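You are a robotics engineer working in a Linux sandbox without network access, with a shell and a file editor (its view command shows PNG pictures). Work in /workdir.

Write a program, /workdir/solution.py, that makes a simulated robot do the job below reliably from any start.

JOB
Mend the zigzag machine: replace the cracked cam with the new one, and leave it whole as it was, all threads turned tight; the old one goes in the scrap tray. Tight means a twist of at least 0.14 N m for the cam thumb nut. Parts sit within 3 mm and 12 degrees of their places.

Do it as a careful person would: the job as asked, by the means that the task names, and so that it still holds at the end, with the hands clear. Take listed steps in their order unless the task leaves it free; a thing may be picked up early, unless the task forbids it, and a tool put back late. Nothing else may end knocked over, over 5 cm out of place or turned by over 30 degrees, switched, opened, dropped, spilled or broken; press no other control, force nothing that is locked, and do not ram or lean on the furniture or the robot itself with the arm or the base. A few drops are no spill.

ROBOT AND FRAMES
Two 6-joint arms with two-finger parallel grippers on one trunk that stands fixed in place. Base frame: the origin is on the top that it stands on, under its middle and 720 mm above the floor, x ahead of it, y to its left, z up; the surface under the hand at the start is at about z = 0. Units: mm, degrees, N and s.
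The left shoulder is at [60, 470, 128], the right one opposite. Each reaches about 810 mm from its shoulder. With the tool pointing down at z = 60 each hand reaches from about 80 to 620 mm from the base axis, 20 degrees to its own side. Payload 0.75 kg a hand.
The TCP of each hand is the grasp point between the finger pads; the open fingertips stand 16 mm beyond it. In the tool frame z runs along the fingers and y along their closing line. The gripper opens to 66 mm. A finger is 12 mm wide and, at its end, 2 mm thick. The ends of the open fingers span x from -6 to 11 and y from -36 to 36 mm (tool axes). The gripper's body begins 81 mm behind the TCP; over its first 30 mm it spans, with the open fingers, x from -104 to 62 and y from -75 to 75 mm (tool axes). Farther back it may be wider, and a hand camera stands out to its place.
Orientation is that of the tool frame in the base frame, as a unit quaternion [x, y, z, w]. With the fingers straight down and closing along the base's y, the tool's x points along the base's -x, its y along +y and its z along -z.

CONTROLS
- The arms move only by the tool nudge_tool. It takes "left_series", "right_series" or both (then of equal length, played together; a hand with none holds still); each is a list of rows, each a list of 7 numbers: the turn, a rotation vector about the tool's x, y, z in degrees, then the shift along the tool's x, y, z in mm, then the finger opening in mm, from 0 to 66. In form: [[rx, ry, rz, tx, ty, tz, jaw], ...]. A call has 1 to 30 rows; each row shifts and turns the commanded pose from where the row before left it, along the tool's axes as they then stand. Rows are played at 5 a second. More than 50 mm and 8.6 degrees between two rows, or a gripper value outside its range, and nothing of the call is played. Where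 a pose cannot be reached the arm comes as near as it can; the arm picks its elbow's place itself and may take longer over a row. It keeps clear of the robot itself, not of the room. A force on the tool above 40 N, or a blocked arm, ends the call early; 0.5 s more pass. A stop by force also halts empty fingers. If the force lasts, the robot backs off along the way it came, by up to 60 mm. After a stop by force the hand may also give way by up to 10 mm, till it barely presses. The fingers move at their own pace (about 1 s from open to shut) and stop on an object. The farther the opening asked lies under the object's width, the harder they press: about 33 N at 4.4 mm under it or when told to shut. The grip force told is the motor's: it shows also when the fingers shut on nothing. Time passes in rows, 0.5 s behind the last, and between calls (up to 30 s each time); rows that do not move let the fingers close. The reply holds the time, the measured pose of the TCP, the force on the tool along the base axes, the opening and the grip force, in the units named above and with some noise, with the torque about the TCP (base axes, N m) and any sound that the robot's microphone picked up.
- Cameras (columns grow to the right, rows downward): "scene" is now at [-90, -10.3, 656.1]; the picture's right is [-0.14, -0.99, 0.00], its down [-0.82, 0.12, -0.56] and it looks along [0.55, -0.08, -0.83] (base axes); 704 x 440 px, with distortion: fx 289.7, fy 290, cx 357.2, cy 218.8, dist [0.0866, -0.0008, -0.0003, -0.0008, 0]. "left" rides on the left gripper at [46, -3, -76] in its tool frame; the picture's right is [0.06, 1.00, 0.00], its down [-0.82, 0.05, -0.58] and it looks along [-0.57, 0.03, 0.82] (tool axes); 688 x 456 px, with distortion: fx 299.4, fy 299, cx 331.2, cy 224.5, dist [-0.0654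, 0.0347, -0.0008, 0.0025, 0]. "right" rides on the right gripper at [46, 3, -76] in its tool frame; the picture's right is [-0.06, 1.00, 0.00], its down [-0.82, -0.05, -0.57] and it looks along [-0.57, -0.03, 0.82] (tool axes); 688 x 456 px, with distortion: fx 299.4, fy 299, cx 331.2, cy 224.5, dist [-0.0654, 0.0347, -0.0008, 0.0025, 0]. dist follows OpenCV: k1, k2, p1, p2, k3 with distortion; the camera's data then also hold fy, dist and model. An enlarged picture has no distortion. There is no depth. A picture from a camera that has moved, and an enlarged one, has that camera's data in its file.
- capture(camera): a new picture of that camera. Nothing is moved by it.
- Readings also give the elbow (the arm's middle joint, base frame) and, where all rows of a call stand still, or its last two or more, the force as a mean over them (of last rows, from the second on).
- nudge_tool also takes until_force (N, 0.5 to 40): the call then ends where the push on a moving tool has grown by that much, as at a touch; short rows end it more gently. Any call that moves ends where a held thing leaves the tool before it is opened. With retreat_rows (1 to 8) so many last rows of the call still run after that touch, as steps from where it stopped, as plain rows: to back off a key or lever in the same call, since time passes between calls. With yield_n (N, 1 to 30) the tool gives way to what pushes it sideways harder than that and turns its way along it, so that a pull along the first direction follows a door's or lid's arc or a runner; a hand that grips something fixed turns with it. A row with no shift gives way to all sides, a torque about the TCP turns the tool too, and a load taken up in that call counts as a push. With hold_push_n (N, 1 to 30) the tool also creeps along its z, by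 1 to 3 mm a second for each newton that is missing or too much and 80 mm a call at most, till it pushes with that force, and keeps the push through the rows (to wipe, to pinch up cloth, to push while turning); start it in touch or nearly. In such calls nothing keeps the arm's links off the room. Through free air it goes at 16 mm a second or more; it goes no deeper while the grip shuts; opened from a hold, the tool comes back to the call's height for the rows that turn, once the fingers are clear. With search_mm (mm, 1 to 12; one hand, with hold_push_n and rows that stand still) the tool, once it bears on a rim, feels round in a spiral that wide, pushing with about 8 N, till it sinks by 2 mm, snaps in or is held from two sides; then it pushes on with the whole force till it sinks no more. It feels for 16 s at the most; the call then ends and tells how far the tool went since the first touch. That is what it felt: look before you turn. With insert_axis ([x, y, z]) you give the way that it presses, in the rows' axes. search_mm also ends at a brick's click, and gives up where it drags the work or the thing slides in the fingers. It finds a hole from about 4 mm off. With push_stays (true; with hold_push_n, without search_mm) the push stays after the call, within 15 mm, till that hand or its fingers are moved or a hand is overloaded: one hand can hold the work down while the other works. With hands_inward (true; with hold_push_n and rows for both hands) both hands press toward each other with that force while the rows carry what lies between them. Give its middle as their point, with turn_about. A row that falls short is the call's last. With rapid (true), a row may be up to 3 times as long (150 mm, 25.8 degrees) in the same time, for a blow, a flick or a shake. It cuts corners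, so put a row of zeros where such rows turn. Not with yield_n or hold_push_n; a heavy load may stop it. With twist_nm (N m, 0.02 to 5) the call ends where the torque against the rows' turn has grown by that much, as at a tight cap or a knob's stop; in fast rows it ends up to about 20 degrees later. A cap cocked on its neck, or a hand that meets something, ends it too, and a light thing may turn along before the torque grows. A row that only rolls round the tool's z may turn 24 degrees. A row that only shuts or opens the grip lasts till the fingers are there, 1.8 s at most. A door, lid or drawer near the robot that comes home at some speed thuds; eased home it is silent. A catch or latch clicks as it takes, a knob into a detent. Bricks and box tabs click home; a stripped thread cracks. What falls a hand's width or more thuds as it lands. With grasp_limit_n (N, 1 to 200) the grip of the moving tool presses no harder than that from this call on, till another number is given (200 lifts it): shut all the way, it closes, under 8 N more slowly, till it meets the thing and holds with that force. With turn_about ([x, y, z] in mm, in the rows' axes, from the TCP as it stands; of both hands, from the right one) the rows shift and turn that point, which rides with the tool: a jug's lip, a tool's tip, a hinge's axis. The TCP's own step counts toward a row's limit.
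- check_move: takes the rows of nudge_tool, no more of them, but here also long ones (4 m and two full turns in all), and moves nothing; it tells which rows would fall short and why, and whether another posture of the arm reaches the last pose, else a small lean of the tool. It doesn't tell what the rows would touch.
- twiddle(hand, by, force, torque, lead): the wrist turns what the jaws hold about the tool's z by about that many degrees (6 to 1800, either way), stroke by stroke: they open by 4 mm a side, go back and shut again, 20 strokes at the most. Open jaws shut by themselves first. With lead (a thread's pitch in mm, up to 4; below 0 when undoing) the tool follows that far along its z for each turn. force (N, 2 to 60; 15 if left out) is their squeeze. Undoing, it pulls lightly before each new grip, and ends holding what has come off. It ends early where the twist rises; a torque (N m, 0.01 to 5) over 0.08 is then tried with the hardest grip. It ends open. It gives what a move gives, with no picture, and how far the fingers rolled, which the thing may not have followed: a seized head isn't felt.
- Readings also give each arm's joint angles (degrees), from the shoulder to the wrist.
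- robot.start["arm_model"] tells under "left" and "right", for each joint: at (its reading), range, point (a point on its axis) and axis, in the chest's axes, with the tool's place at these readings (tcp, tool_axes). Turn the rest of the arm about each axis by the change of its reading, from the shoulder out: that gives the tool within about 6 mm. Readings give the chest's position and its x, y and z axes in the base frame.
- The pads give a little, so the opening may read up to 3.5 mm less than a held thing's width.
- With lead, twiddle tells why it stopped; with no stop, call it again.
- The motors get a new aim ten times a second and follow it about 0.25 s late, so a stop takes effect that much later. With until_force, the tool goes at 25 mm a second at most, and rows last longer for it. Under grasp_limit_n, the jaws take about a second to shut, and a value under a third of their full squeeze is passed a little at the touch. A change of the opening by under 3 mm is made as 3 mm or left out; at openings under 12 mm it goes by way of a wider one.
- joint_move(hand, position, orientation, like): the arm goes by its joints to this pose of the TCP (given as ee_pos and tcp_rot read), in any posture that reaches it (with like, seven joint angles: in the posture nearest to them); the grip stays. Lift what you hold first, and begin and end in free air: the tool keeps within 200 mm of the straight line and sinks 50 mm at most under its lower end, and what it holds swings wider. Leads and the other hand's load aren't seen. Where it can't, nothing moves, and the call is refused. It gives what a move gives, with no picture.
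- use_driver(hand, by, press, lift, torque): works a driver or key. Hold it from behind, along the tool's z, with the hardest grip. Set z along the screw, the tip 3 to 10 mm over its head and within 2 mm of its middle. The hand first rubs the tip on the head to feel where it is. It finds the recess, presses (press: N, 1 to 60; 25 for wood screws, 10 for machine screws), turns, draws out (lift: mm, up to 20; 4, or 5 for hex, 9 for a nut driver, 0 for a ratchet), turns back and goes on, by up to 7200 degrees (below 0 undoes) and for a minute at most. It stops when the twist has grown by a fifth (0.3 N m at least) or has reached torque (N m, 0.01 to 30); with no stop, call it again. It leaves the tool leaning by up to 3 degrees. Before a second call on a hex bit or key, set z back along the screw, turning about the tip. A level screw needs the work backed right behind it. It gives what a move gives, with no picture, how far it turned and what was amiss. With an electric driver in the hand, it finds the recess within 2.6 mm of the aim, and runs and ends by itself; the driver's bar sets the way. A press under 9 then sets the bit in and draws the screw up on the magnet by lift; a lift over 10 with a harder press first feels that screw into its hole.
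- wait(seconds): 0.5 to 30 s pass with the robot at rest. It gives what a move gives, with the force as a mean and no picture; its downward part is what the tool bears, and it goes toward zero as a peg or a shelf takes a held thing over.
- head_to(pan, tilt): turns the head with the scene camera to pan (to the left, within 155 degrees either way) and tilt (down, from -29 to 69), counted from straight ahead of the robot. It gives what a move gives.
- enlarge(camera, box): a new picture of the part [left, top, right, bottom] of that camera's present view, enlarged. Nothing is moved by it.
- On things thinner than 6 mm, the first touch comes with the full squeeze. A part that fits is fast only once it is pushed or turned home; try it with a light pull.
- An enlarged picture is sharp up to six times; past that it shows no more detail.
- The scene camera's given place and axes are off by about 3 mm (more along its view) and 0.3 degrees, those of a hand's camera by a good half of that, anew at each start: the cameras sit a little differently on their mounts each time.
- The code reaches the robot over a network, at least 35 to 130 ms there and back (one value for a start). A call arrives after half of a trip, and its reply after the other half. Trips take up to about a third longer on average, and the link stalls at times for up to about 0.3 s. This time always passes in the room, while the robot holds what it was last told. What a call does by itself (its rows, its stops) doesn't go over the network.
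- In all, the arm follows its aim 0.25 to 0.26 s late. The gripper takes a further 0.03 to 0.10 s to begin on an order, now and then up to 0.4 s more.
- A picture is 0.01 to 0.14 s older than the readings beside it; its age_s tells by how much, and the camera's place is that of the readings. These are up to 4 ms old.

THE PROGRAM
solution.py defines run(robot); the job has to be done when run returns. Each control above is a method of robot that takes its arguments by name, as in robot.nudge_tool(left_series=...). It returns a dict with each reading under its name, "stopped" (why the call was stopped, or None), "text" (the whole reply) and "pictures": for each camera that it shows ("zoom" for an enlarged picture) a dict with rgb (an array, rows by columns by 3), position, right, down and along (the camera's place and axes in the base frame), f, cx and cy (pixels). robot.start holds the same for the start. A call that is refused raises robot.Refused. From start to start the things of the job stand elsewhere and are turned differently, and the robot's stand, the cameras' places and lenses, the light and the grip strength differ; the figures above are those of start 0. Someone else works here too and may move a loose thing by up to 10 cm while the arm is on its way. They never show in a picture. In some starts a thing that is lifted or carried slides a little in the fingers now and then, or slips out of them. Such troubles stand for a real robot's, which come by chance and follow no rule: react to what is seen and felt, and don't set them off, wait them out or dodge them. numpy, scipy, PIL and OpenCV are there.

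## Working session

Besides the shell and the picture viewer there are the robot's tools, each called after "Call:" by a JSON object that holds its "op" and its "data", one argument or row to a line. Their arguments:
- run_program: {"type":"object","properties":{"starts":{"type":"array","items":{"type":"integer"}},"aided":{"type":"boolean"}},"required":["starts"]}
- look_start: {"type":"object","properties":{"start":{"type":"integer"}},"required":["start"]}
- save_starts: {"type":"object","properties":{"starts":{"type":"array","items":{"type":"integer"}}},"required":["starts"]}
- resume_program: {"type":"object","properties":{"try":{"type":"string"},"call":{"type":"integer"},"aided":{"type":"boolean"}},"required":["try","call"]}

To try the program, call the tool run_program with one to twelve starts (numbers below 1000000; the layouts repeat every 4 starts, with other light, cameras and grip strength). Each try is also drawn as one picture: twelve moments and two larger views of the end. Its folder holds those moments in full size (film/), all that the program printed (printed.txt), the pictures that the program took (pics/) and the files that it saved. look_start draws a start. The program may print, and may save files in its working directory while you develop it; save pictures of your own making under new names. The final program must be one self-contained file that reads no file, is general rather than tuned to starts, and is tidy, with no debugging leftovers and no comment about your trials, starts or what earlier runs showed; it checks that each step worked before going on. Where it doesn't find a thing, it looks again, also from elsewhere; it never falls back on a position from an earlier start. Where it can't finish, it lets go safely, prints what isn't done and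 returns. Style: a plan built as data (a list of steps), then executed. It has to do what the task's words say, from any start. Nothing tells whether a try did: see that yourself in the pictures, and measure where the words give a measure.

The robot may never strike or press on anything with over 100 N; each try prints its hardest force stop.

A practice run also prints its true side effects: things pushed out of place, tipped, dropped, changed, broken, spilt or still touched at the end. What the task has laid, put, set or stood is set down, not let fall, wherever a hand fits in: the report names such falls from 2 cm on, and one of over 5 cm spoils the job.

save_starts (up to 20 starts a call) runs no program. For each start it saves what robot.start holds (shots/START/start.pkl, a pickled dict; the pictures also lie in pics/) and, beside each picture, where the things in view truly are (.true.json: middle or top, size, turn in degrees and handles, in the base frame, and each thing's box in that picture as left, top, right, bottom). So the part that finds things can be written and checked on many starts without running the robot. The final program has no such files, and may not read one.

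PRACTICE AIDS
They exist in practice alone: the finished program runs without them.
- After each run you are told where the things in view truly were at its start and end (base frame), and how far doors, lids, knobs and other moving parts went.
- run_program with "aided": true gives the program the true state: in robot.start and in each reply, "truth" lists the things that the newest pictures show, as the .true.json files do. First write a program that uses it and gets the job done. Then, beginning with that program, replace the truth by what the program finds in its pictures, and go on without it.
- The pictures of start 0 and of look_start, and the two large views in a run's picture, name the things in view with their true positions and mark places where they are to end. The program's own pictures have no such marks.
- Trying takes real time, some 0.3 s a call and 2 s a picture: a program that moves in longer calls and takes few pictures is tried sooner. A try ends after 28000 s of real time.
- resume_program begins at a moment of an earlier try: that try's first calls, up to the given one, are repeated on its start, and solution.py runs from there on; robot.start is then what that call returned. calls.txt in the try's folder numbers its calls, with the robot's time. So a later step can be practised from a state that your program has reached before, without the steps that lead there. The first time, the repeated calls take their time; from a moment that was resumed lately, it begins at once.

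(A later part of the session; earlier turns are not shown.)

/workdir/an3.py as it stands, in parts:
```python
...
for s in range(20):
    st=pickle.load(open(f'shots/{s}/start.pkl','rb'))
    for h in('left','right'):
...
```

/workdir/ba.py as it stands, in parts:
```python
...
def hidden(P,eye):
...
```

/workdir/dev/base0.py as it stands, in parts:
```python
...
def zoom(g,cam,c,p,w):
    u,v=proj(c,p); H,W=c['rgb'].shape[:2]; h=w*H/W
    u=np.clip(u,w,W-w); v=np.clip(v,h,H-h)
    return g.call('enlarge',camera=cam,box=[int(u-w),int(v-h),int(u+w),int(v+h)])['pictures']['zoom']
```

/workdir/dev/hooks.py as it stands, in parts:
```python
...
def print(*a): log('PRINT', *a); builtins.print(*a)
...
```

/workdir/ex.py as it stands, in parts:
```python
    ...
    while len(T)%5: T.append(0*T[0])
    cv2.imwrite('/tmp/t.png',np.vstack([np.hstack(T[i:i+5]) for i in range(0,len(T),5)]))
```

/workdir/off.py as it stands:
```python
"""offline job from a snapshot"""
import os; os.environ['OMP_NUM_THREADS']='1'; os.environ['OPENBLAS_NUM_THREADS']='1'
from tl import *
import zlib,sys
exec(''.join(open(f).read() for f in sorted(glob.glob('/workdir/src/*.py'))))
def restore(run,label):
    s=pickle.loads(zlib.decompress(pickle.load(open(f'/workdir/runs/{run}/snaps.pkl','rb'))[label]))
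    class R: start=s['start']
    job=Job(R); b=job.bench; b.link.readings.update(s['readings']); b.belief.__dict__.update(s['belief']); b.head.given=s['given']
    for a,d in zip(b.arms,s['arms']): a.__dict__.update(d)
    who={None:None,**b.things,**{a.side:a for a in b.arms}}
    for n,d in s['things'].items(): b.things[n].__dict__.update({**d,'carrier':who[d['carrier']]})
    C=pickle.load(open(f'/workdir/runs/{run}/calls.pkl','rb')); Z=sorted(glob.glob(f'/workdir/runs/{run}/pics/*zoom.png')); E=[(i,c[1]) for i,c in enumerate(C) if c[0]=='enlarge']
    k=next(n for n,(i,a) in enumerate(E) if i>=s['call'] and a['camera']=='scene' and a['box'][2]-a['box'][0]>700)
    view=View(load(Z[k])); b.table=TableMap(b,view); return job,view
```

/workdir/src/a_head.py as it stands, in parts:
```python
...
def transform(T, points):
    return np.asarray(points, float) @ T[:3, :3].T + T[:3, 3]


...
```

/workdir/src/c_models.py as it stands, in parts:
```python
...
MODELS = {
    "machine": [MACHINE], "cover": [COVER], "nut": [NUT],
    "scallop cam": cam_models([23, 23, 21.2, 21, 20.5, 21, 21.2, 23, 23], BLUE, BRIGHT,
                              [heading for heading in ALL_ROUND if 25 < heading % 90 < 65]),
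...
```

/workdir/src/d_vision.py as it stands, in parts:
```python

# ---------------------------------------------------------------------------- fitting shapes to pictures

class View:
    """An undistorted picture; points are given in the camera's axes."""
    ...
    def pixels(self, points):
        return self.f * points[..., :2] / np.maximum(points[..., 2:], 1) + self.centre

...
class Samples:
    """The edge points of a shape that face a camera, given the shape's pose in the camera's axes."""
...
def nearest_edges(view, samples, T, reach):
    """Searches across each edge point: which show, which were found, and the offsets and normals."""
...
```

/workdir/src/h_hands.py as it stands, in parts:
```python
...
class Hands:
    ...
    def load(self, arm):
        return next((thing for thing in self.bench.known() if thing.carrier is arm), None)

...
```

```bash
cd /workdir && cp final_045.py solution.py; grep -v "trim\| None cpu" runs/049_start6/log.txt | sed -n 1,62p | sed 's/step \[[^]]*\] //; s/ z \[.*//' | cut -c1-175; ls shots | wc -l; ls shots/$(ls shots | head -1) shots/$(ls shots | head -1)/pics
```

```text
[  0] resumed: clock 312.6 312.6 [303.2, 460.2, 324.3] [303.2, 460.1, 324.5]
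[  0] === SNAP 5 call 239
[  0] === STEP 5 fit the new cam t 312.6 cpu 0
[  1]   see#0 machine by scene: ok  sup 1.00 n 100 m2 0.4 -> [197.5   6.7  -0.1] yaw 0.5 tilt 0.1 
[  2]   see#1 cover by scene: ok  sup 0.91 n 103 m2 0.1 -> [513.1 445.8  -0.5] yaw 30.6 tilt 0.0 TRUE [514.0, 440.0, 40.0] yaw 30.0 tilt 0
[  3]   see#2 tray by scene: ok  sup 1.00 n 80 m2 0.0 -> [ 150.7 -261.5   -0. ] yaw 0.4 tilt 0.2 TRUE [145.0, -262.0, 13.0] yaw 0.0 tilt 0
[  4]   see#3 new cam by scene: BAD sup 0.20 n 7 m2 7.7  TRUE [156.0, 367.0, 8.0] yaw 183.0 tilt 180
[  5]   see#4 new cam by scene: BAD sup 0.30 n 20 m2 16.6  TRUE [156.0, 367.0, 8.0] yaw 183.0 tilt 180
[  7] SHADE -0.06
[  7]   see#7 new cam by scene: ok  sup 0.98 n 51 m2 0.4 -> [155.5 368.2   0.1] yaw 3.6 tilt 0.0 TRUE [156.0, 367.0, 8.0] yaw 183.0 tilt 180
[ 11] NOTE check_move {} | left hand would fall short: row 5, 6 (row 5: the arm would meet the robot's body; short by 11.0 mm and 0.0 degrees; no clear posture reaches the las
[ 13] choose new cam (np.float64(5.2), 'left', 'az', -41, 'lean', 12, array([380., 384.,   0.,   0.,   0.])) cpu 0.1
[ 14]   l glide t=327 tips [157.9 365.4  62.1] miss [ 0.1 -0.7  1. ] [-0.4 -0.7 -0.1] q [ 47 -26 146   1  69   7] F [1.3, -0.9, 3.9] jaw 56.5/0.1
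[ 15]   see#8 new cam by left: ok  sup 0.96 n 50 m2 0.4 -> [155.4 368.2   0.1] yaw 3.5 tilt 0.1 TRUE [156.0, 367.0, 8.0] yaw 183.0 tilt 180
[ 16]   l glide t=330 tips [158.3 364.9  27.6] miss [ 0.5 -1.3  0.1] [-0.5 -0.5 -0. ] q [ 47 -21 150   1  60   7] F [-0.7, -1.3, 3.1] jaw 56.5/0.1
[ 17]   see#9 new cam by left: ok  sup 0.71 n 39 m2 0.3 -> [155.4 368.2   0.1] yaw 3.6 tilt 0.0 TRUE [156.0, 367.0, 8.0] yaw 183.0 tilt 180
[ 18]   l glide t=333 tips [159.4 364.1   9.3] miss [ 1.7 -2.   1. ] [-0.5 -0.7 -0.1] q [ 47 -17 152   1  55   7] F [0.6, -2.0, 3.9] jaw 56.5/0.1
[ 21]   see#10 new cam by left: ok  sup 0.63 n 35 m2 0.9 -> [155.3 368.2   0.1] yaw 3.6 tilt 0.0 TRUE [156.0, 367.0, 8.0] yaw 183.0 tilt 180
[ 22]   l set_jaw t=338 tips [159.1 365.7   9.6] [0] {} -> 43.3 T [0.16, -0.03, 0.03] q [ 47 -17 152   1  55   7] F [3.0, -4.1, 1.4] jaw 43.3/33.3
[ 23]   see#11 new cam by left: ok  sup 0.69 n 33 m2 0.7 -> [156.4 369.3   0. ] yaw 3.5 tilt 0.2 TRUE [157.0, 368.0, 8.0] yaw 183.0 tilt 180
[ 24]   l glide t=341 tips [159.4 365.6  30.8] miss [ 0.  -0.8  1.4] [-0.5 -0.3 -0.1] q [ 47 -22 150   1  61   7] F [-0.7, 0.4, -6.5] jaw 43.3/32.7
[ 26]   l glide t=349 tips [383.4 379.3  33.6] miss [ 0.6 -1.6 -0.7] [-0.  -0.4 -0.5] q [ 20  11 112  -5  65 -21] F [1.9, -1.9, 3.9] jaw 43.3/32.2
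[ 27]   see#12 new cam by left: ok  sup 0.67 n 32 m2 0.0 -> [380.9 383.3  24. ] yaw -0.5 tilt 0.5 TRUE [382.0, 378.0, 33.0] yaw 179.0 tilt 179
[ 28]   l glide t=352 tips [383.3 379.4  14.6] miss [ 0.5 -1.5 -0.8] [ 0.  -0.2 -0.3] q [ 20  14 113  -5  62 -20] F [1.0, -1.7, 4.4] jaw 43.3/32.9
[ 29]   l glide t=354 tips [383.9 379.2   8.7] miss [ 1.2 -1.6  4.2] [-0.1 -0.5 -0.2] q [ 20  14 113  -5  61 -20] F [-2.4, -0.3, 12.8] jaw 43.3/32.9
[ 29] PRESS new cam to 0.0 depth 5 -> -0.8 TRUE [382.0, 378.0, 8.0] yaw 180.0 tilt 180
[ 30]   l glide t=355 tips [383.9 379.2   9. ] miss [ 0.  -0.   0.3] [ 0. -0.  0.] q [ 20  14 113  -5  61 -20] F [-2.9, 2.1, 0.3] jaw 43.3/32.8
[ 31]   l set_jaw t=356 tips [384.  379.1   9. ] [57] {} -> 57.3 T [-0.07, -0.07, -0.02] q [ 20  14 113  -5  61 -20] F [-2.3, 1.6, 0.5] jaw 57.3/0.1
[ 32]   l glide t=358 tips [383.4 378.9  39. ] miss [-0.6 -0.2 -1.2] [-0.2  0.1 -0.1] q [ 20  11 111  -5  66 -21] F [-0.4, -1.2, -6.2] jaw 57.3/0.1
[ 33]   see#13 new cam by left: ok  sup 0.96 n 50 m2 0.0 -> [381.3 382.8  -0. ] yaw -0.2 tilt 0.0 TRUE [382.0, 378.0, 8.0] yaw 180.0 tilt 180
[ 33] PRINT fit the new cam: the new cam lay upside down
[ 34]   l glide t=364 tips [299.6 470.  307.9] miss [-0.1 -0.4  1.3] [ 0.  -0.5 -0.5] q [  1 -20  92   0 107   3] F [1.7, 0.0, 2.3] jaw 57.3/0.0
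[ 35] === STEP 5 fit the new cam t 364.9 cpu 15
[ 36]   see#14 machine by scene: ok  sup 1.00 n 100 m2 0.3 -> [197.4   6.7  -0.2] yaw 0.5 tilt 0.1 
[ 37]   see#15 cover by scene: ok  sup 0.91 n 103 m2 0.1 -> [513.  445.8  -0.5] yaw 30.6 tilt 0.0 TRUE [514.0, 440.0, 40.0] yaw 30.0 tilt 0
[ 38]   see#16 tray by scene: ok  sup 1.00 n 80 m2 0.0 -> [ 150.7 -261.5   -0. ] yaw 0.4 tilt 0.2 TRUE [145.0, -262.0, 13.0] yaw 0.0 tilt 0
[ 39]   see#17 new cam by scene: ok  sup 1.00 n 52 m2 0.5 -> [381.5 381.7   0. ] yaw -0.0 tilt 0.1 TRUE [382.0, 378.0, 8.0] yaw 180.0 tilt 180
[ 42] choose new cam (np.float64(14.2), 'left', 'az', -75, 'lean', 36, array([494.17, 147.69,  22.  ,  -5.  ,  90.  ])) cpu 0.5
[ 43]   l glide t=375 tips [382.6 379.2  60.3] miss [ 0.4 -0.  -0.7] [-0.3 -0.2 -0.4] q [ 32  19 103 -24  84 -34] F [1.3, -0.3, 3.5] jaw 57.3/0.2
[ 44]   see#18 new cam by left: ok  sup 0.93 n 49 m2 0.1 -> [381.5 381.7   0. ] yaw -0.0 tilt 0.1 TRUE [382.0, 378.0, 8.0] yaw 180.0 tilt 180
[ 45]   l glide t=378 tips [383.  378.9  25.4] miss [ 0.8 -0.2 -0.8] [-0.3 -0.1 -0.3] q [ 32  23 104 -24  79 -32] F [1.7, -0.8, 3.5] jaw 57.3/0.1
[ 46]   see#19 new cam by left: ok  sup 0.64 n 36 m2 0.5 -> [381.5 381.7   0. ] yaw -0.0 tilt 0.1 TRUE [382.0, 378.0, 8.0] yaw 180.0 tilt 180
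[ 47]   l glide t=381 tips [382.7 378.9   6.3] miss [ 0.6 -0.3 -0.7] [-0.3 -0.2 -0.2] q [ 32  25 105 -24  76 -30] F [1.9, -0.7, 2.9] jaw 57.3/0.2
[ 48]   see#20 new cam by left: ok  sup 0.64 n 36 m2 0.4 -> [381.5 381.7   0.1] yaw -0.1 tilt 0.1 TRUE [382.0, 378.0, 8.0] yaw 180.0 tilt 180
[ 49]   l set_jaw t=384 tips [382.6 379.    5.4] [0] {} -> 43.6 T [-0.18, 0.01, -0.05] q [ 32  25 105 -24  76 -30] F [-1.2, 0.4, 3.5] jaw 43.6/32.7
[ 50]   see#21 new cam by left: ok  sup 0.67 n 32 m2 0.5 -> [382.4 382.   -0.2] yaw 0.0 tilt 0.1 TRUE [383.0, 378.0, 8.0] yaw 180.0 tilt 180
[ 51]   l glide t=387 tips [381.9 378.9  22.8] miss [-0.8 -0.6 -2.4] [-0.2  0.1  0.2] q [ 32  23 104 -24  79 -31] F [-0.7, 0.2, -6.0] jaw 43.6/32.8
[ 53]   l glide t=396 tips [492.5 153.6  46.1] miss [-0.5  0.6 -3.4] [ 0.2  0.1 -0.1] q [  20   28  102   75   45 -111] F [2.7, -1.2, 3.6] jaw 43.6/33.3
[ 54]   l glide t=398 tips [493.2 154.1  27.2] miss [ 0.2  1.1 -3.3] [ 0.6  0.1 -0.2] q [  20   30  102   77   44 -114] F [2.6, -1.0, 3.6] jaw 43.6/33.2
[ 55]   l glide t=399 tips [494.4 152.8  24. ] miss [ 1.4 -0.2  4.5] [-0.2 -0.3  0.2] q [  20   31  103   79   44 -116] F [0.3, 1.1, 8.4] jaw 43.6/33.1
[ 55] PRESS new cam to 22.0 depth 5 -> -0.5 TRUE [494.0, 151.0, 23.0] yaw 99.0 tilt 90
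[ 56]   l set_jaw t=400 tips [495.3 152.4  23.4] [0] {'grasp_limit_n': 4} -> 44.4 T [-0.03, 0.13, -0.11] q [  20   31  103   79   44 -117] F [1.8, 0.5, 7.5] jaw 44.4/6.0
[ 57]   l glide t=404 tips [492.4 171.   14.5] miss [ 1.3 -0.6  3.5] [-0.2 -0.4 -0.1] q [  18   31  105   80   45 -121] F [0.9, 0.4, 6.8] jaw 44.3/5.7
[ 58]   l glide t=405 tips [492.3 171.5  13.9] miss [-0.1  0.5 -0.6] [ 0.2 -0.   0. ] q [  18   31  105   80   45 -121] F [-2.7, 1.5, -0.6] jaw 44.2/5.5
[ 59]   l set_jaw t=406 tips [491.9 171.7  13.2] [57] {} -> 57.2 T [-0.14, -0.03, -0.1] q [  18   31  105   80   45 -120] F [-3.3, 1.2, 0.0] jaw 57.2/0.1
[ 60]   l glide t=408 tips [491.6 173.2  48.7] miss [-0.3  1.4 -4.4] [0.5 0.2 0.1] q [  18   26  104   74   46 -113] F [1.1, -0.3, -6.1] jaw 57.2/0.0
[ 61]   l set_jaw t=409 tips [491.7 173.1  49. ] [57] {'grasp_limit_n': 200} -> 57.2 T [-0.11, 0.0, -0.08] q [  18   26  104   74   46 -112] F [2.2, 0.8, -5.8] jaw 57.2/0.1
[ 61] PRINT fit the new cam: the new cam lay upside down
[ 63]   l glide t=417 tips [299.7 469.1 308.5] miss [ 0.  -1.3  1.9] [-0.2 -0.6 -0.7] q [  1 -20  92   1 107   2] F [-0.6, -1.3, -0.8] jaw 57.2/0.0
[ 64] === STEP 5 fit the new cam t 417.4 cpu 22
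[ 65]   see#22 machine by scene: ok  sup 1.00 n 100 m2 0.3 -> [197.4   6.8  -0.2] yaw 0.6 tilt 0.1 
[ 66]   see#23 cover by scene: ok  sup 0.91 n 103 m2 0.1 -> [512.9 446.   -0.6] yaw 30.6 tilt 0.0 TRUE [514.0, 440.0, 40.0] yaw 30.0 tilt 0
20
shots/0:
pics
start.pkl

shots/0/pics:
000_left.json
000_left.png
000_left.true.json
000_right.json
000_right.png
000_right.true.json
000_scene.json
000_scene.png
000_scene.true.json
```

Call:
{"op": "save_starts", "data": {
  "starts": [103,104,105,106,107,108,109,110,116,118,121,122,124,127,129,130,131,133,134,137]
}}

```text
shots/103: start.pkl, pics/000_scene.true.json, pics/000_right.true.json, pics/000_left.true.json
shots/104: start.pkl, pics/000_scene.true.json, pics/000_right.true.json, pics/000_left.true.json
shots/105: start.pkl, pics/000_scene.true.json, pics/000_right.true.json, pics/000_left.true.json
shots/106: start.pkl, pics/000_scene.true.json, pics/000_right.true.json, pics/000_left.true.json
shots/107: start.pkl, pics/000_scene.true.json, pics/000_right.true.json, pics/000_left.true.json
shots/108: start.pkl, pics/000_scene.true.json, pics/000_right.true.json, pics/000_left.true.json
shots/109: start.pkl, pics/000_scene.true.json, pics/000_right.true.json, pics/000_left.true.json
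shots/110: start.pkl, pics/000_scene.true.json, pics/000_right.true.json, pics/000_left.true.json
shots/116: start.pkl, pics/000_scene.true.json, pics/000_right.true.json, pics/000_left.true.json
shots/118: start.pkl, pics/000_scene.true.json, pics/000_right.true.json, pics/000_left.true.json
shots/121: start.pkl, pics/000_scene.true.json, pics/000_right.true.json, pics/000_left.true.json
shots/122: start.pkl, pics/000_scene.true.json, pics/000_right.true.json, pics/000_left.true.json
shots/124: start.pkl, pics/000_scene.true.json, pics/000_right.true.json, pics/000_left.true.json
shots/127: start.pkl, pics/000_scene.true.json, pics/000_right.true.json, pics/000_left.true.json
shots/129: start.pkl, pics/000_scene.true.json, pics/000_right.true.json, pics/000_left.true.json
shots/130: start.pkl, pics/000_scene.true.json, pics/000_right.true.json, pics/000_left.true.json
shots/131: start.pkl, pics/000_scene.true.json, pics/000_right.true.json, pics/000_left.true.json
shots/133: start.pkl, pics/000_scene.true.json, pics/000_right.true.json, pics/000_left.true.json
shots/134: start.pkl, pics/000_scene.true.json, pics/000_right.true.json, pics/000_left.true.json
shots/137: start.pkl, pics/000_scene.true.json, pics/000_right.true.json, pics/000_left.true.json
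```

```bash
cd /workdir && python3 - <<'EOF'
from off import *
v=[]
for d in sorted(glob.glob('shots/*')):
    s=pickle.load(open(d+'/start.pkl','rb')); p=s['pictures']['scene']
    t=json.load(open(d+'/pics/000_scene.true.json')); t=t if isinstance(t,list) else t.get('things',t)
    t=[x for x in t if x['name']=='new cam'][0]; k=[k for k in t if 'box' in k][0]; b=t[k]
    c=p['rgb'][int(b[1]):int(b[3])+1,int(b[0]):int(b[2])+1].reshape(-1,3).astype(float); c=c[c.sum(1)>np.percentile(c.sum(1),70)]; r,g,bl=np.median(c,0); v.append((bl-r)/(bl+r+10))
print(np.sort(v).round(2))
F=pickle.load(open('runs/049_start6/fits.pkl','rb')); Z=sorted(glob.glob('runs/049_start6/pics/*zoom.png')); T=[]
for i,f in enumerate(F):
    if f['camera']=='left' and f['support']<.8 and 'cam' in f['thing'] and len(T)<6 and (i in(19,20,21) or f['thing'][0]=='s'):
        c=load(Z[f['zoom']]); vw=View(c); S=Samples(MODELS[f['thing']][1].shape,f['pose']); im=c['rgb'][...,::-1].copy(); vw.hidden=np.unpackbits(f['hidden'])[:vw.hidden.size].reshape(vw.hidden.shape)
        sh,fo,off_,_=nearest_edges(vw,S,f['pose'],2.5)
        for p,a,b in zip(vw.pixels(transform(f['pose'],S.points)),sh,fo&(abs(off_)<1.5)): cv2.circle(im,tuple(p.round().astype(int).tolist()),2,(0,255,0) if b else (0,0,255) if a else (255,0,255),-1)
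        cv2.putText(im,f"{i} {f['support']:.2f}",(5,20),0,.7,(0,0,255),2); T.append(cv2.resize(im,(550,365)))
while len(T)%3: T.append(0*T[0])
cv2.imwrite('/tmp/t.png',np.vstack([np.hstack(T[i:i+3]) for i in range(0,len(T),3)]))
EOF
```

```text
[-0.1  -0.08 -0.08 -0.08 -0.07 -0.07 -0.06 -0.05 -0.05 -0.05 -0.05 -0.05 -0.05 -0.05 -0.05 -0.05 -0.04 -0.04 -0.04 -0.04 -0.04 -0.03 -0.03 -0.03 -0.03 -0.03 -0.03 -0.03 -0.02 -0.01 -0.01 -0.   -0.
  0.    0.    0.    0.01  0.01  0.02  0.03]
```

View /tmp/t.png

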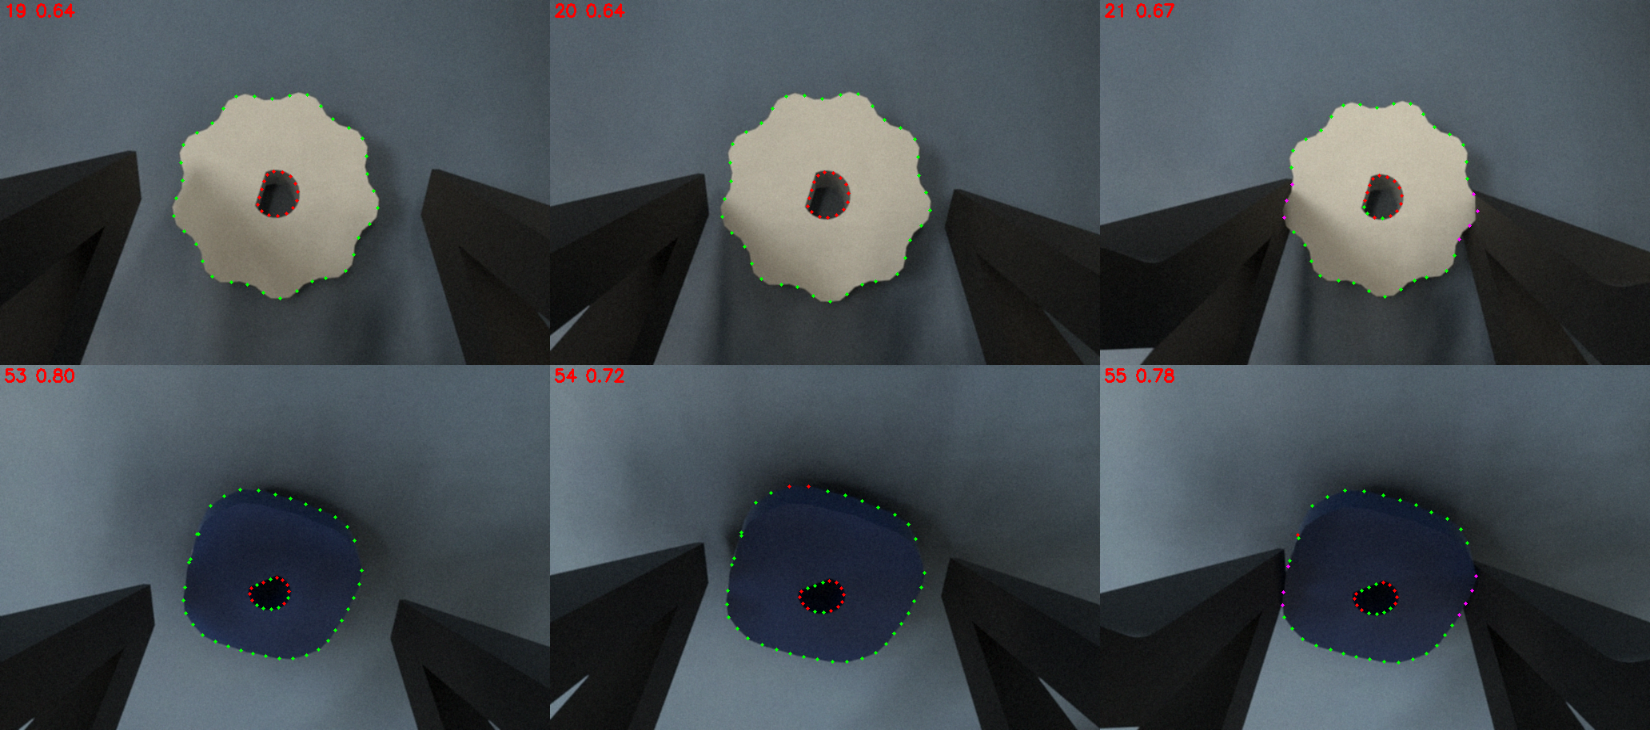

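```bash
cd /workdir && ls && wc -l src/*.py && cat src/c_models.py
```

```text
__pycache__
an1.py
an2.py
an3.py
an4.py
ba.py
ba0.pkl
ba2.py
cb.py
cb2.py
cb3.py
cb4.py
cb5.py
db.py
dev
ed.py
ex.py
fb.py
final_031.py
final_041.py
final_045.py
log.txt
margins.py
mk.py
mk.sh
mock.py
mont.py
mover.py
off.py
pert.py
pics
reach.py
refit.py
runs
rv.py
shots
show.py
slips.py
solution.py
src
src_025
src_029
src_041
src_045
stack.py
start0
summ.py
tl.py
tw.py
vt.py
   77 src/a_head.py
   72 src/b_shapes.py
   84 src/c_models.py
  176 src/d_vision.py
   82 src/e_belief.py
  328 src/f_arm.py
  218 src/g_bench.py
  280 src/h_hands.py
  360 src/i_job.py
 1677 total

# ---------------------------------------------------------------------------- the things of the job

# The machine's origin lies on the table under the cam spindle; its x points away from its knobs.
DECK_TOP, SPINDLE_TOP, THREAD_START, STUD_TOP = 197.0, 231.5, 239.0, 243.0
CAM_HEIGHT, CAM_RADIUS, NUT_HEIGHT, TRAY_FLOOR, PITCH = 16.0, 22.0, 12.0, 4.0, 1.0
SEATS = {"cover": upright(0, 52.5, 190), "nut": upright(0, 0, 233), "scallop cam": upright(0, 0, 217),
         "cracked cam": upright(0, 0, 201), "new cam": upright(0, 0, 201)}
SHAFT_BLOCKS = solid(box(8, 32, 62, 182), DECK_TOP, 213)

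# How a thing is held: the fingertips' height over its foot, its width there, the opening on the way to it,
# how high its foot has to go over the machine before it may tip, and the tool's headings (from its own) and leans.
Grip = namedtuple("Grip", "height width opening clear headings leans")
ALL_ROUND, CAM_LEANS = range(-180, 180, 15), (12, 0, 24, -12, -24, 36)

# A thing's edges as the cameras see them, the convex bodies that it fills, and its grip.
Model = namedtuple("Model", "shape body grip", defaults=[None])

MACHINE = Model(
    [Edges(box(-40.4, 40.4, -85.4, 190.6), 190, DECK_TOP, NOT_BLUE, 8, (14, 44), rounding=(1.5, 0), margin=3, weight=.6,
           far_only=True),
     Edges(box(-17.8, -12.6, 40.6, 154.7), DECK_TOP, 201, YELLOW, 2, (3, 16), rounding=(.8, 0), margin=.7),
     Edges(pointer(-36.2, -26.1, 4.9), DECK_TOP, DECK_TOP, RED, 2, (5,), margin=1.5)],
    [solid(box(-65, 50, -125, 200), 0, 213), solid(box(-85, 85, -125, 225), 0, 45)])
COVER = Model(
    [Edges(box(-45, 45, -142, 142), 0, 62.8, CREAM, 12, (8, 36), rounding=(12.4, 0), margin=16),
     Edges(box(-6.4, 6.4, -39.1, 39.1), 77.6, 80, DARK, 4, (3, 10), rounding=(1, 0), margin=2.5, weight=.5)],
    [solid(box(-45, 45, -143, 143), 0, 63), solid(box(-7, 7, -40, 40), 63, 80)],
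    Grip(65, 13.6, 44, STUD_TOP + 30, (-90, 90), (10, 0, 20, 30, 40)))
NUT = Model(
    [Edges(ring(10.1, 28), NUT_HEIGHT, NUT_HEIGHT, NOT_BLUE, 2, lenience=.6),
     Edges(ring(3.45, 16), NUT_HEIGHT, NUT_HEIGHT, DARK, 1.2, lenience=.6)],
    [solid(ring(11.2, 12), 0, NUT_HEIGHT)],
    Grip(2.5, 20.4, 34, STUD_TOP, ALL_ROUND, (0, 12, 24, -12, -24)))
TRAY = Model(
    [Edges(box(-49.8, 49.8, -59.8, 59.8), 2, 25, ORANGE, 8, (18, 22), rounding=(1, 3), margin=12)],
    [solid(box(-50, 50, -60, 60), 0, 25)])


def cam_models(radii, cue, mark_cue, rim_headings):
    """A cam held by its hub, and upside down and held by its rim. Its mark and its bore's flat lie toward -x."""
    radii, top = np.resize(radii, 36), CAM_HEIGHT
    return (Model([Edges(ring(radii, 36), 0, 7.1, cue, 3, lenience=.4),
                   Edges(np.maximum(ring(5.41, 16), [-3.62, -9]), top, top, DARK, 1.5, lenience=.3, weight=.7),
                   Edges(pointer(-6.1, -11.9, 3.1), top, top, mark_cue, 1, (3,), margin=1)],
                  [solid(ring(23.3, 18), 0, 7), solid(ring(13.3, 12), 7, top)],
                  Grip(8.8, 24.5, 37, STUD_TOP + 9, ALL_ROUND, CAM_LEANS)),
            Model([Edges(ring(radii[::-1], 36), 8.9, top, cue, 3, lenience=.4),
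                   Edges(np.maximum(ring(5.0, 16), [-3.3, -9]), top, top, DARK, 1.5, lenience=.3, weight=1.25)],
                  [solid(ring(23.3, 18), 0, top)],
                  Grip(8.8, 43, 57, STUD_TOP + 9, rim_headings, CAM_LEANS)))


ZIGZAG = [20.85, 20.85, 23, 23]
MODELS = {
    "machine": [MACHINE], "cover": [COVER], "nut": [NUT],
    "scallop cam": cam_models([23, 23, 21.2, 21, 20.5, 21, 21.2, 23, 23], BLUE, BRIGHT,
                              [heading for heading in ALL_ROUND if 25 < heading % 90 < 65]),
    "cracked cam": cam_models((5 * ZIGZAG)[:19] + [18.6, 17.3, 16.3, 19.6, 23] + 3 * ZIGZAG, OCHRE, (.3, -1, .2),
                              [heading for heading in ALL_ROUND if not 25 < heading % 180 < 95]),
    "new cam": cam_models(ZIGZAG, BRIGHT, RED, ALL_ROUND), "tray": [TRAY]}
CAM_BLUENESS = {"cracked cam": -.42, "new cam": 0.0, "scallop cam": .45}

# The gripper, in the tool's axes.
TIP, PAD_MIDDLE = 16.9, 3.2
HAND_POINTS = np.array([(x, side * y, z) for side in (-1, 1) for x, y, z in (
    (20, 75, -81), (-20, 75, -81), (0, 60, -45), (62, 25, -81), (62, 25, -130), (-60, 35, -81), (-104, 25, -81),
    (-140, 25, -100), (-140, 25, -150), (35, 35, -200), (-35, 35, -200))], float)


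def finger_edges(opening):
    lines = []
    for side in (-1, 1):
        y = side * opening / 2
        lines += [((-.5, y, 16.95), (7, y, 16.85), (0, 0, 1)), ((-2.23, y, 13), (-8.64, y, -25), (-1, 0, 0)),
                  ((8.65, y + 5.5 * side, 13), (14.38, y + 23 * side, -20), (1, 0, 0))]
    return [Lines(lines, DARK, 3, 12)]


def finger_bodies(opening):
    corners = np.array([(-2, 0, 17), (8, 0, 17), (8.5, 3.5, 17), (16, 30, -30), (25, 70, -35),
                        (-14, 0, -60), (-14, 70, -60)])
    return [(corners + [0, opening / 2, 0]) * [1, side, 1] for side in (-1, 1)]
```

```bash
cd /workdir && cat src/a_head.py src/b_shapes.py && cat ex.py dev/flip.py dev/drop2.py mk.py
```

```text
"""Mend the zigzag machine: swap the cracked cam for the new one and close the machine again.

Lengths are in mm and angles in degrees. A pose is a 4 x 4 matrix; a thing's origin is the middle of
its foot, with z up. The arms' readings are some degrees off, so every picture of a known shape is
also used to calibrate the camera and the arm that took it.
"""
from collections import namedtuple

import cv2
import numpy as np
from scipy import ndimage
from scipy.spatial.transform import Rotation


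# ---------------------------------------------------------------------------- poses

def pose(place=(0, 0, 0), axes=None):
    T = np.eye(4)
    T[:3, 3] = place
    if axes is not None:
        T[:3, :3] = axes
    return T


def from_vector(x):
    """The pose with shift x[:3] and rotation vector x[3:]."""
    return pose(x[:3], cv2.Rodrigues(np.radians(np.array(x[3:], float)))[0])


def to_vector(T):
    return np.r_[T[:3, 3], Rotation.from_matrix(T[:3, :3]).as_rotvec(degrees=True)]


def inverse(T):
    return pose(-T[:3, :3].T @ T[:3, 3], T[:3, :3].T)


def transform(T, points):
    return np.asarray(points, float) @ T[:3, :3].T + T[:3, 3]


def upright(x, y, z=0.0, yaw=0.0):
    return from_vector([x, y, z, 0, 0, yaw])


def between(A, B, share):
    """The pose that lies this share of the straight way from A to B."""
    return A @ from_vector(share * to_vector(inverse(A) @ B))


def gap(A, B):
    """How far apart two poses are, in mm and in degrees."""
    return np.linalg.norm(to_vector(inverse(A) @ B).reshape(2, 3), axis=1)


def shifted(T, x=0.0, y=0.0, z=0.0):
    """T moved along the base's axes."""
    return pose((x, y, z)) @ T


def yaw_of(T):
    return np.degrees(np.arctan2(T[1, 0] - T[0, 1], T[0, 0] + T[1, 1]))


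def tilt_of(T):
    return np.degrees(np.arccos(np.clip(T[2, 2], -1, 1)))


def unit(v):
    return v / np.linalg.norm(v, axis=-1, keepdims=True)


def derivative(function, x, step=0.01):
    """How the pose function(x) shifts and turns, in its own axes, with each element of x."""
    back = inverse(function(x))
    return np.array([to_vector(back @ function(x + step * e)) for e in np.eye(len(x))]).T / step


# ---------------------------------------------------------------------------- shapes

# Weights of red, green and blue that are larger just inside an edge than just outside it.
BRIGHT, DARK = (.33, .34, .33), (-.33, -.34, -.33)
NOT_BLUE, CREAM = (1.5, -.9, -.6), (1, 0, -.6)
RED, ORANGE, OCHRE, YELLOW, BLUE = (1, -.6, -.4), (1, -.7, 0), (-.2, 1.4, -1.1), (.7, .2, -1), (-.7, -.7, .8)


def box(x0, x1, y0, y1):
    return np.array([[x0, y0], [x1, y0], [x1, y1], [x0, y1]], float)


def ring(radii, corners):
    """A polygon whose corners take these radii in turn."""
    angle = (np.arange(corners) + .5) * 2 * np.pi / corners
    return np.resize(radii, corners)[:, None] * np.c_[np.cos(angle), np.sin(angle)]


def pointer(base, tip, half_width):
    corners = np.array([[base, -half_width], [tip, 0], [base, half_width]], float)
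    return corners if tip > base else corners[::-1]


def solid(outline, z0, z1):
    return np.vstack([np.c_[outline, np.full(len(outline), float(z))] for z in (z0, z1)])


class Edges:
    """Sample points round an upright prism whose outline runs anticlockwise.

    counts: points for each side. depth: how far inside and outside an edge its colours hold.
    lenience: how much an edge counts whose colours go against the cue. rounding: of the top and bottom edges.
    """

    def __init__(self, outline, z0, z1, cue, depth, counts=(1,), lenience=0.0, rounding=(0, 0), margin=0.0,
                 weight=1.0, far_only=False):
        points, along = [], []
        for i, (a, b) in enumerate(zip(outline, np.roll(outline, -1, 0))):
            n, way = counts[i % len(counts)], unit(b - a)
            a, b = a + margin * way, b - margin * way
            points += [a + (b - a) * (k + .5) / n for k in range(n)]
            along += [way] * n
        self.points, self.along = np.c_[points, np.zeros(len(points))], np.c_[along, np.zeros(len(points))]
        self.out = np.cross(self.along, [0, 0, 1])
        self.z0, self.z1, self.cue, self.depth, self.lenience = z0, z1, cue, depth, lenience
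        self.rounding, self.weight, self.far_only = rounding, weight, far_only

    def seen_from(self, eye):
        """The points of the outline as it shows from there, and which of them are to be used."""
        facing = ((eye - self.points) * self.out).sum(1, keepdims=True) > 0
        radius = np.where(facing, self.rounding[1], self.rounding[0])
        core = self.points - radius * self.out + np.where(facing, self.z0 + radius, self.z1 - radius) * [0, 0, 1]
        across = unit(np.cross(self.along, eye - core))
        across *= np.sign((across * self.out).sum(1, keepdims=True))
        return core + radius * across, ~(facing[:, 0] & self.far_only)


class Lines:
    """Sample points on straight edges, each given as (start, end, outward direction)."""

    def __init__(self, lines, cue, depth, count):
        share = (np.arange(count)[:, None] + .5) / count
        lines = np.array(lines, float)
        self.points = np.vstack([a + (b - a) * share for a, b, _ in lines])
        self.along = np.repeat(unit(lines[:, 1] - lines[:, 0]), count, 0)
        self.out = np.repeat(lines[:, 2], count, 0)
        self.cue, self.depth, self.weight, self.lenience = cue, depth, 1.0, 0.0

    def seen_from(self, eye):
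        return self.points, np.ones(len(self.points), bool)

from off import *
import multiprocessing as mp
def cases(pat):
    for d in sorted(glob.glob(pat)):
        for l in open(d+'/log.txt'):
            if 'LIES' in l and "'centre'" in l and ' head ' in l:
                t=eval(l[l.index('{'):])
                if t['name'].endswith('cam') and t['centre'][2]>0: yield d,int(l[1:l.index(']')]),t
def one(c):
    d,n,t=c; s=pickle.loads(zlib.decompress(pickle.load(open(d+'/snaps.pkl','rb'))['d'+t['name']]))
    class R: start=s['start']
    job=Job(R); b=job.bench; b.link.readings.update(s['readings']); b.belief.__dict__.update(s['belief']); b.head.given=s['given']
    for a,dd in zip(b.arms,s['arms']): a.__dict__.update(dd)
    who={None:None,**b.things,**{a.side:a for a in b.arms}}
    for nn,dd in s['things'].items(): b.things[nn].__dict__.update({**dd,'carrier':who[dd['carrier']]}); b.things[nn].set_side(dd.get('upturned',False))
    calls=pickle.load(open(d+'/calls.pkl','rb')); zooms=sorted(glob.glob(d+'/pics/*zoom.png')); k=sum(c[0]=='enlarge' for c in calls[:n])-1
    full,close=load(zooms[k-1]),load(zooms[k]); th=b.things[t['name']]; C=np.array(t['centre'])
    b.head.picture=lambda points=None,most=5: View(close if most==6 else full)
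    z=DECK_TOP if C[2]>190 else TRAY_FLOOR if C[2]>10 else 0; out=[]
    import off; bl=blueness
    def bb(v,p): r=bl(v,p); out.append(round(float(np.median(r)),2)); return r
    off.blueness=bb
    cp=Bench.cam_poses
    def spy(self,*a):
        r=list(cp(self,*a)); out.append([round(max(m for m,u,_ in r if u==k)) for k in (0,1)]); return r
    b.cam_poses=lambda *a: spy(b,*a)
    mt=b.match; last=[]
    def match(*a): r=mt(*a); last.append(r[1]); return r
    b.match=match; seen=[]; se=b.see
    def see(*a): r=se(*a); seen.append((last[-1],th.shape)); return r
    b.see=see
    ok=b.search_near(b.head,th,b.tray.top(),36,z) if z==TRAY_FLOOR else b.search_near(b.head,th,C,60,z)
    if seen:
        f,shape=max(seen,key=lambda s:s[0].support); v=View(close); S=Samples(shape,f.pose); px=v.pixels(transform(f.pose,S.points)); c=px.mean(0).astype(int); h=int(v.f*30/f.pose[2,3]); k=300/(2*h)
        im=cv2.resize(cv2.copyMakeBorder(close['rgb'],200,200,200,200,0)[c[1]+200-h:c[1]+200+h,c[0]+200-h:c[0]+200+h,::-1],(300,300),interpolation=cv2.INTER_CUBIC)
        for p in px: cv2.circle(im,tuple(np.round((p-c+h+.5)*k-.5).astype(int).tolist()),1,(0,255,0),-1)
        cv2.putText(im,f'{d[5:]} {f.support:.2f}',(2,14),0,.5,(0,0,255),1); cv2.imwrite(f"/tmp/ex/{d[5:]}_{t['name'][:3]}.png",im)
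    res=f"{th.upturned} err {(transform(th.pose(),[0,0,8])-C).round(1)} tilt {tilt_of(th.pose()):.0f} yaw {yaw_of(th.pose()):.0f}" if ok else ''
    return f"{d[5:]} {t['name']} {C} tilt {t['tilt']} yaw {t['yaw']+90}: {ok} {res} sup {last[-1].support if last else 0:.2f} merits {out}"
if __name__=='__main__':
    for r in mp.Pool(2).imap(one,list(cases(sys.argv[1]))): print(r,flush=True)
    T=[cv2.imread(f) for f in sorted(glob.glob('/tmp/ex/*.png'))]
    while len(T)%5: T.append(0*T[0])
    cv2.imwrite('/tmp/t.png',np.vstack([np.hstack(T[i:i+5]) for i in range(0,len(T),5)]))
FEW = 4
def experiment(robot):
    job = Job(robot)
    for step in PLAN[5:7]:
        print(step.text, job.carry_out(step))

def experiment(robot):
    job = Job(robot); b = job.bench; rnd = np.random.default_rng(int(robot.start['pictures']['scene']['rgb'].sum()) + 1)
    st = dict(row=None); play = Arm.play; nudge = Arm.nudge; travel = Hands.travel
    def my_travel(self, arm, goal):
        load = self.load(arm)
        if load and load is not b.cover: st.update(row=int(rnd.integers(4, 13)) if on_deck(load.pose()) else int(rnd.integers(5, 22)), width=load.grip.width, name=load.name)
        travel(self, arm, goal)
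    def my_nudge(self, rows, **k):
        if st['row'] is None or not np.any(np.array(rows)[:, 3:]): return nudge(self, rows, **k)
        n = min(st['row'], len(rows) - 3); st['row'] = None
        series = [[*map(float, r), 0 if i < n - 1 else st['width'] + 6] for i, r in enumerate(rows[:n + 1])]
        self.do('nudge_tool', **{self.side + '_series': series}); robot_wait(); self.set_jaw(0)
        raise Trouble(f"DROPPED {st['name']} row {n} tips {(self.pose() @ TIPS)[:3, 3].round()}")
    def robot_wait(): b.link.call('wait', seconds=1.5)
    Hands.travel = my_travel; Arm.nudge = my_nudge
    for step in PLAN[:2]: job.carry_out(step)
    for step in PLAN[2:6]:
        th = b.things[step.thing]
        try: step.action(job, th)
        except Trouble as e: log(e); msg = str(e); job.free_hands()
        if not msg.startswith('DROPPED'): print(msg); break
        snap(job, 'd' + th.name)
        b.head.picture(); t = _state['truth'].get(_NAMES.get(th.name, th.name)); by = 'head'
        if t:
            c = np.array(t['centre']); b.head.picture(solid(box(-40, 40, -40, 40), -20, 20) + c, 6)
        else:
            for arm in b.arms:
                for x, y in ((400, 130), (130, 230)):
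                    if t: break
                    point = np.array([x, y * np.sign(arm.shoulder[1]), 0])
                    tips = upright(*point[:2], 300, arm.bearing(point)) @ pose((-40, 0, 0)) @ pointing_down(0, -10); arm.jaw = 66
                    arm.travel(arm.raised(tips @ inverse(TIPS), 0), job.hands.level(arm)); arm.camera.picture()
                    t = _state['truth'].get(_NAMES.get(th.name, th.name)); by = arm.side
                job.hands.rest(arm)
        builtins.print(msg[8:], '->', t and (by, t['centre'], 'tilt', t['tilt']))
        log('LIES', th.name, by, t)
        if t and np.hypot(t['centre'][0] - 195, t['centre'][1] - 5) < 25 and t['centre'][2] > 190: break
#!/usr/bin/env python3
"""mk.py [run label [last [extra file]]] - builds solution.py with development hooks; 'final' builds it without."""
import sys,glob,pickle,base64,zlib,py_compile
src=''.join(open(f).read() for f in sorted(glob.glob('/workdir/src/*.py'))); a=sys.argv[1:]+[None]*4
if a[0]!='final':
    res,first=None,0
    if a[0] and a[0]!='-':
        z=pickle.load(open(glob.glob(f'/workdir/runs/{a[0]}*/snaps.pkl')[0],'rb'))[a[1]]; res=base64.b64encode(z).decode(); first=int(a[1]) if a[1].isdigit() else 0
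        print('resume at call',pickle.loads(zlib.decompress(z))['call'])
    src+=f"\nRESUME, FIRST, LAST = {res!r}, {first}, {int(a[2]) if a[2] and a[2]!='-' else None}\n"+(open(a[3]).read() if a[3] else '')+open('/workdir/dev/hooks.py').read()
open('/workdir/solution.py','w').write(src); py_compile.compile('/workdir/solution.py',doraise=True); print('built',src.count('\n'))
```

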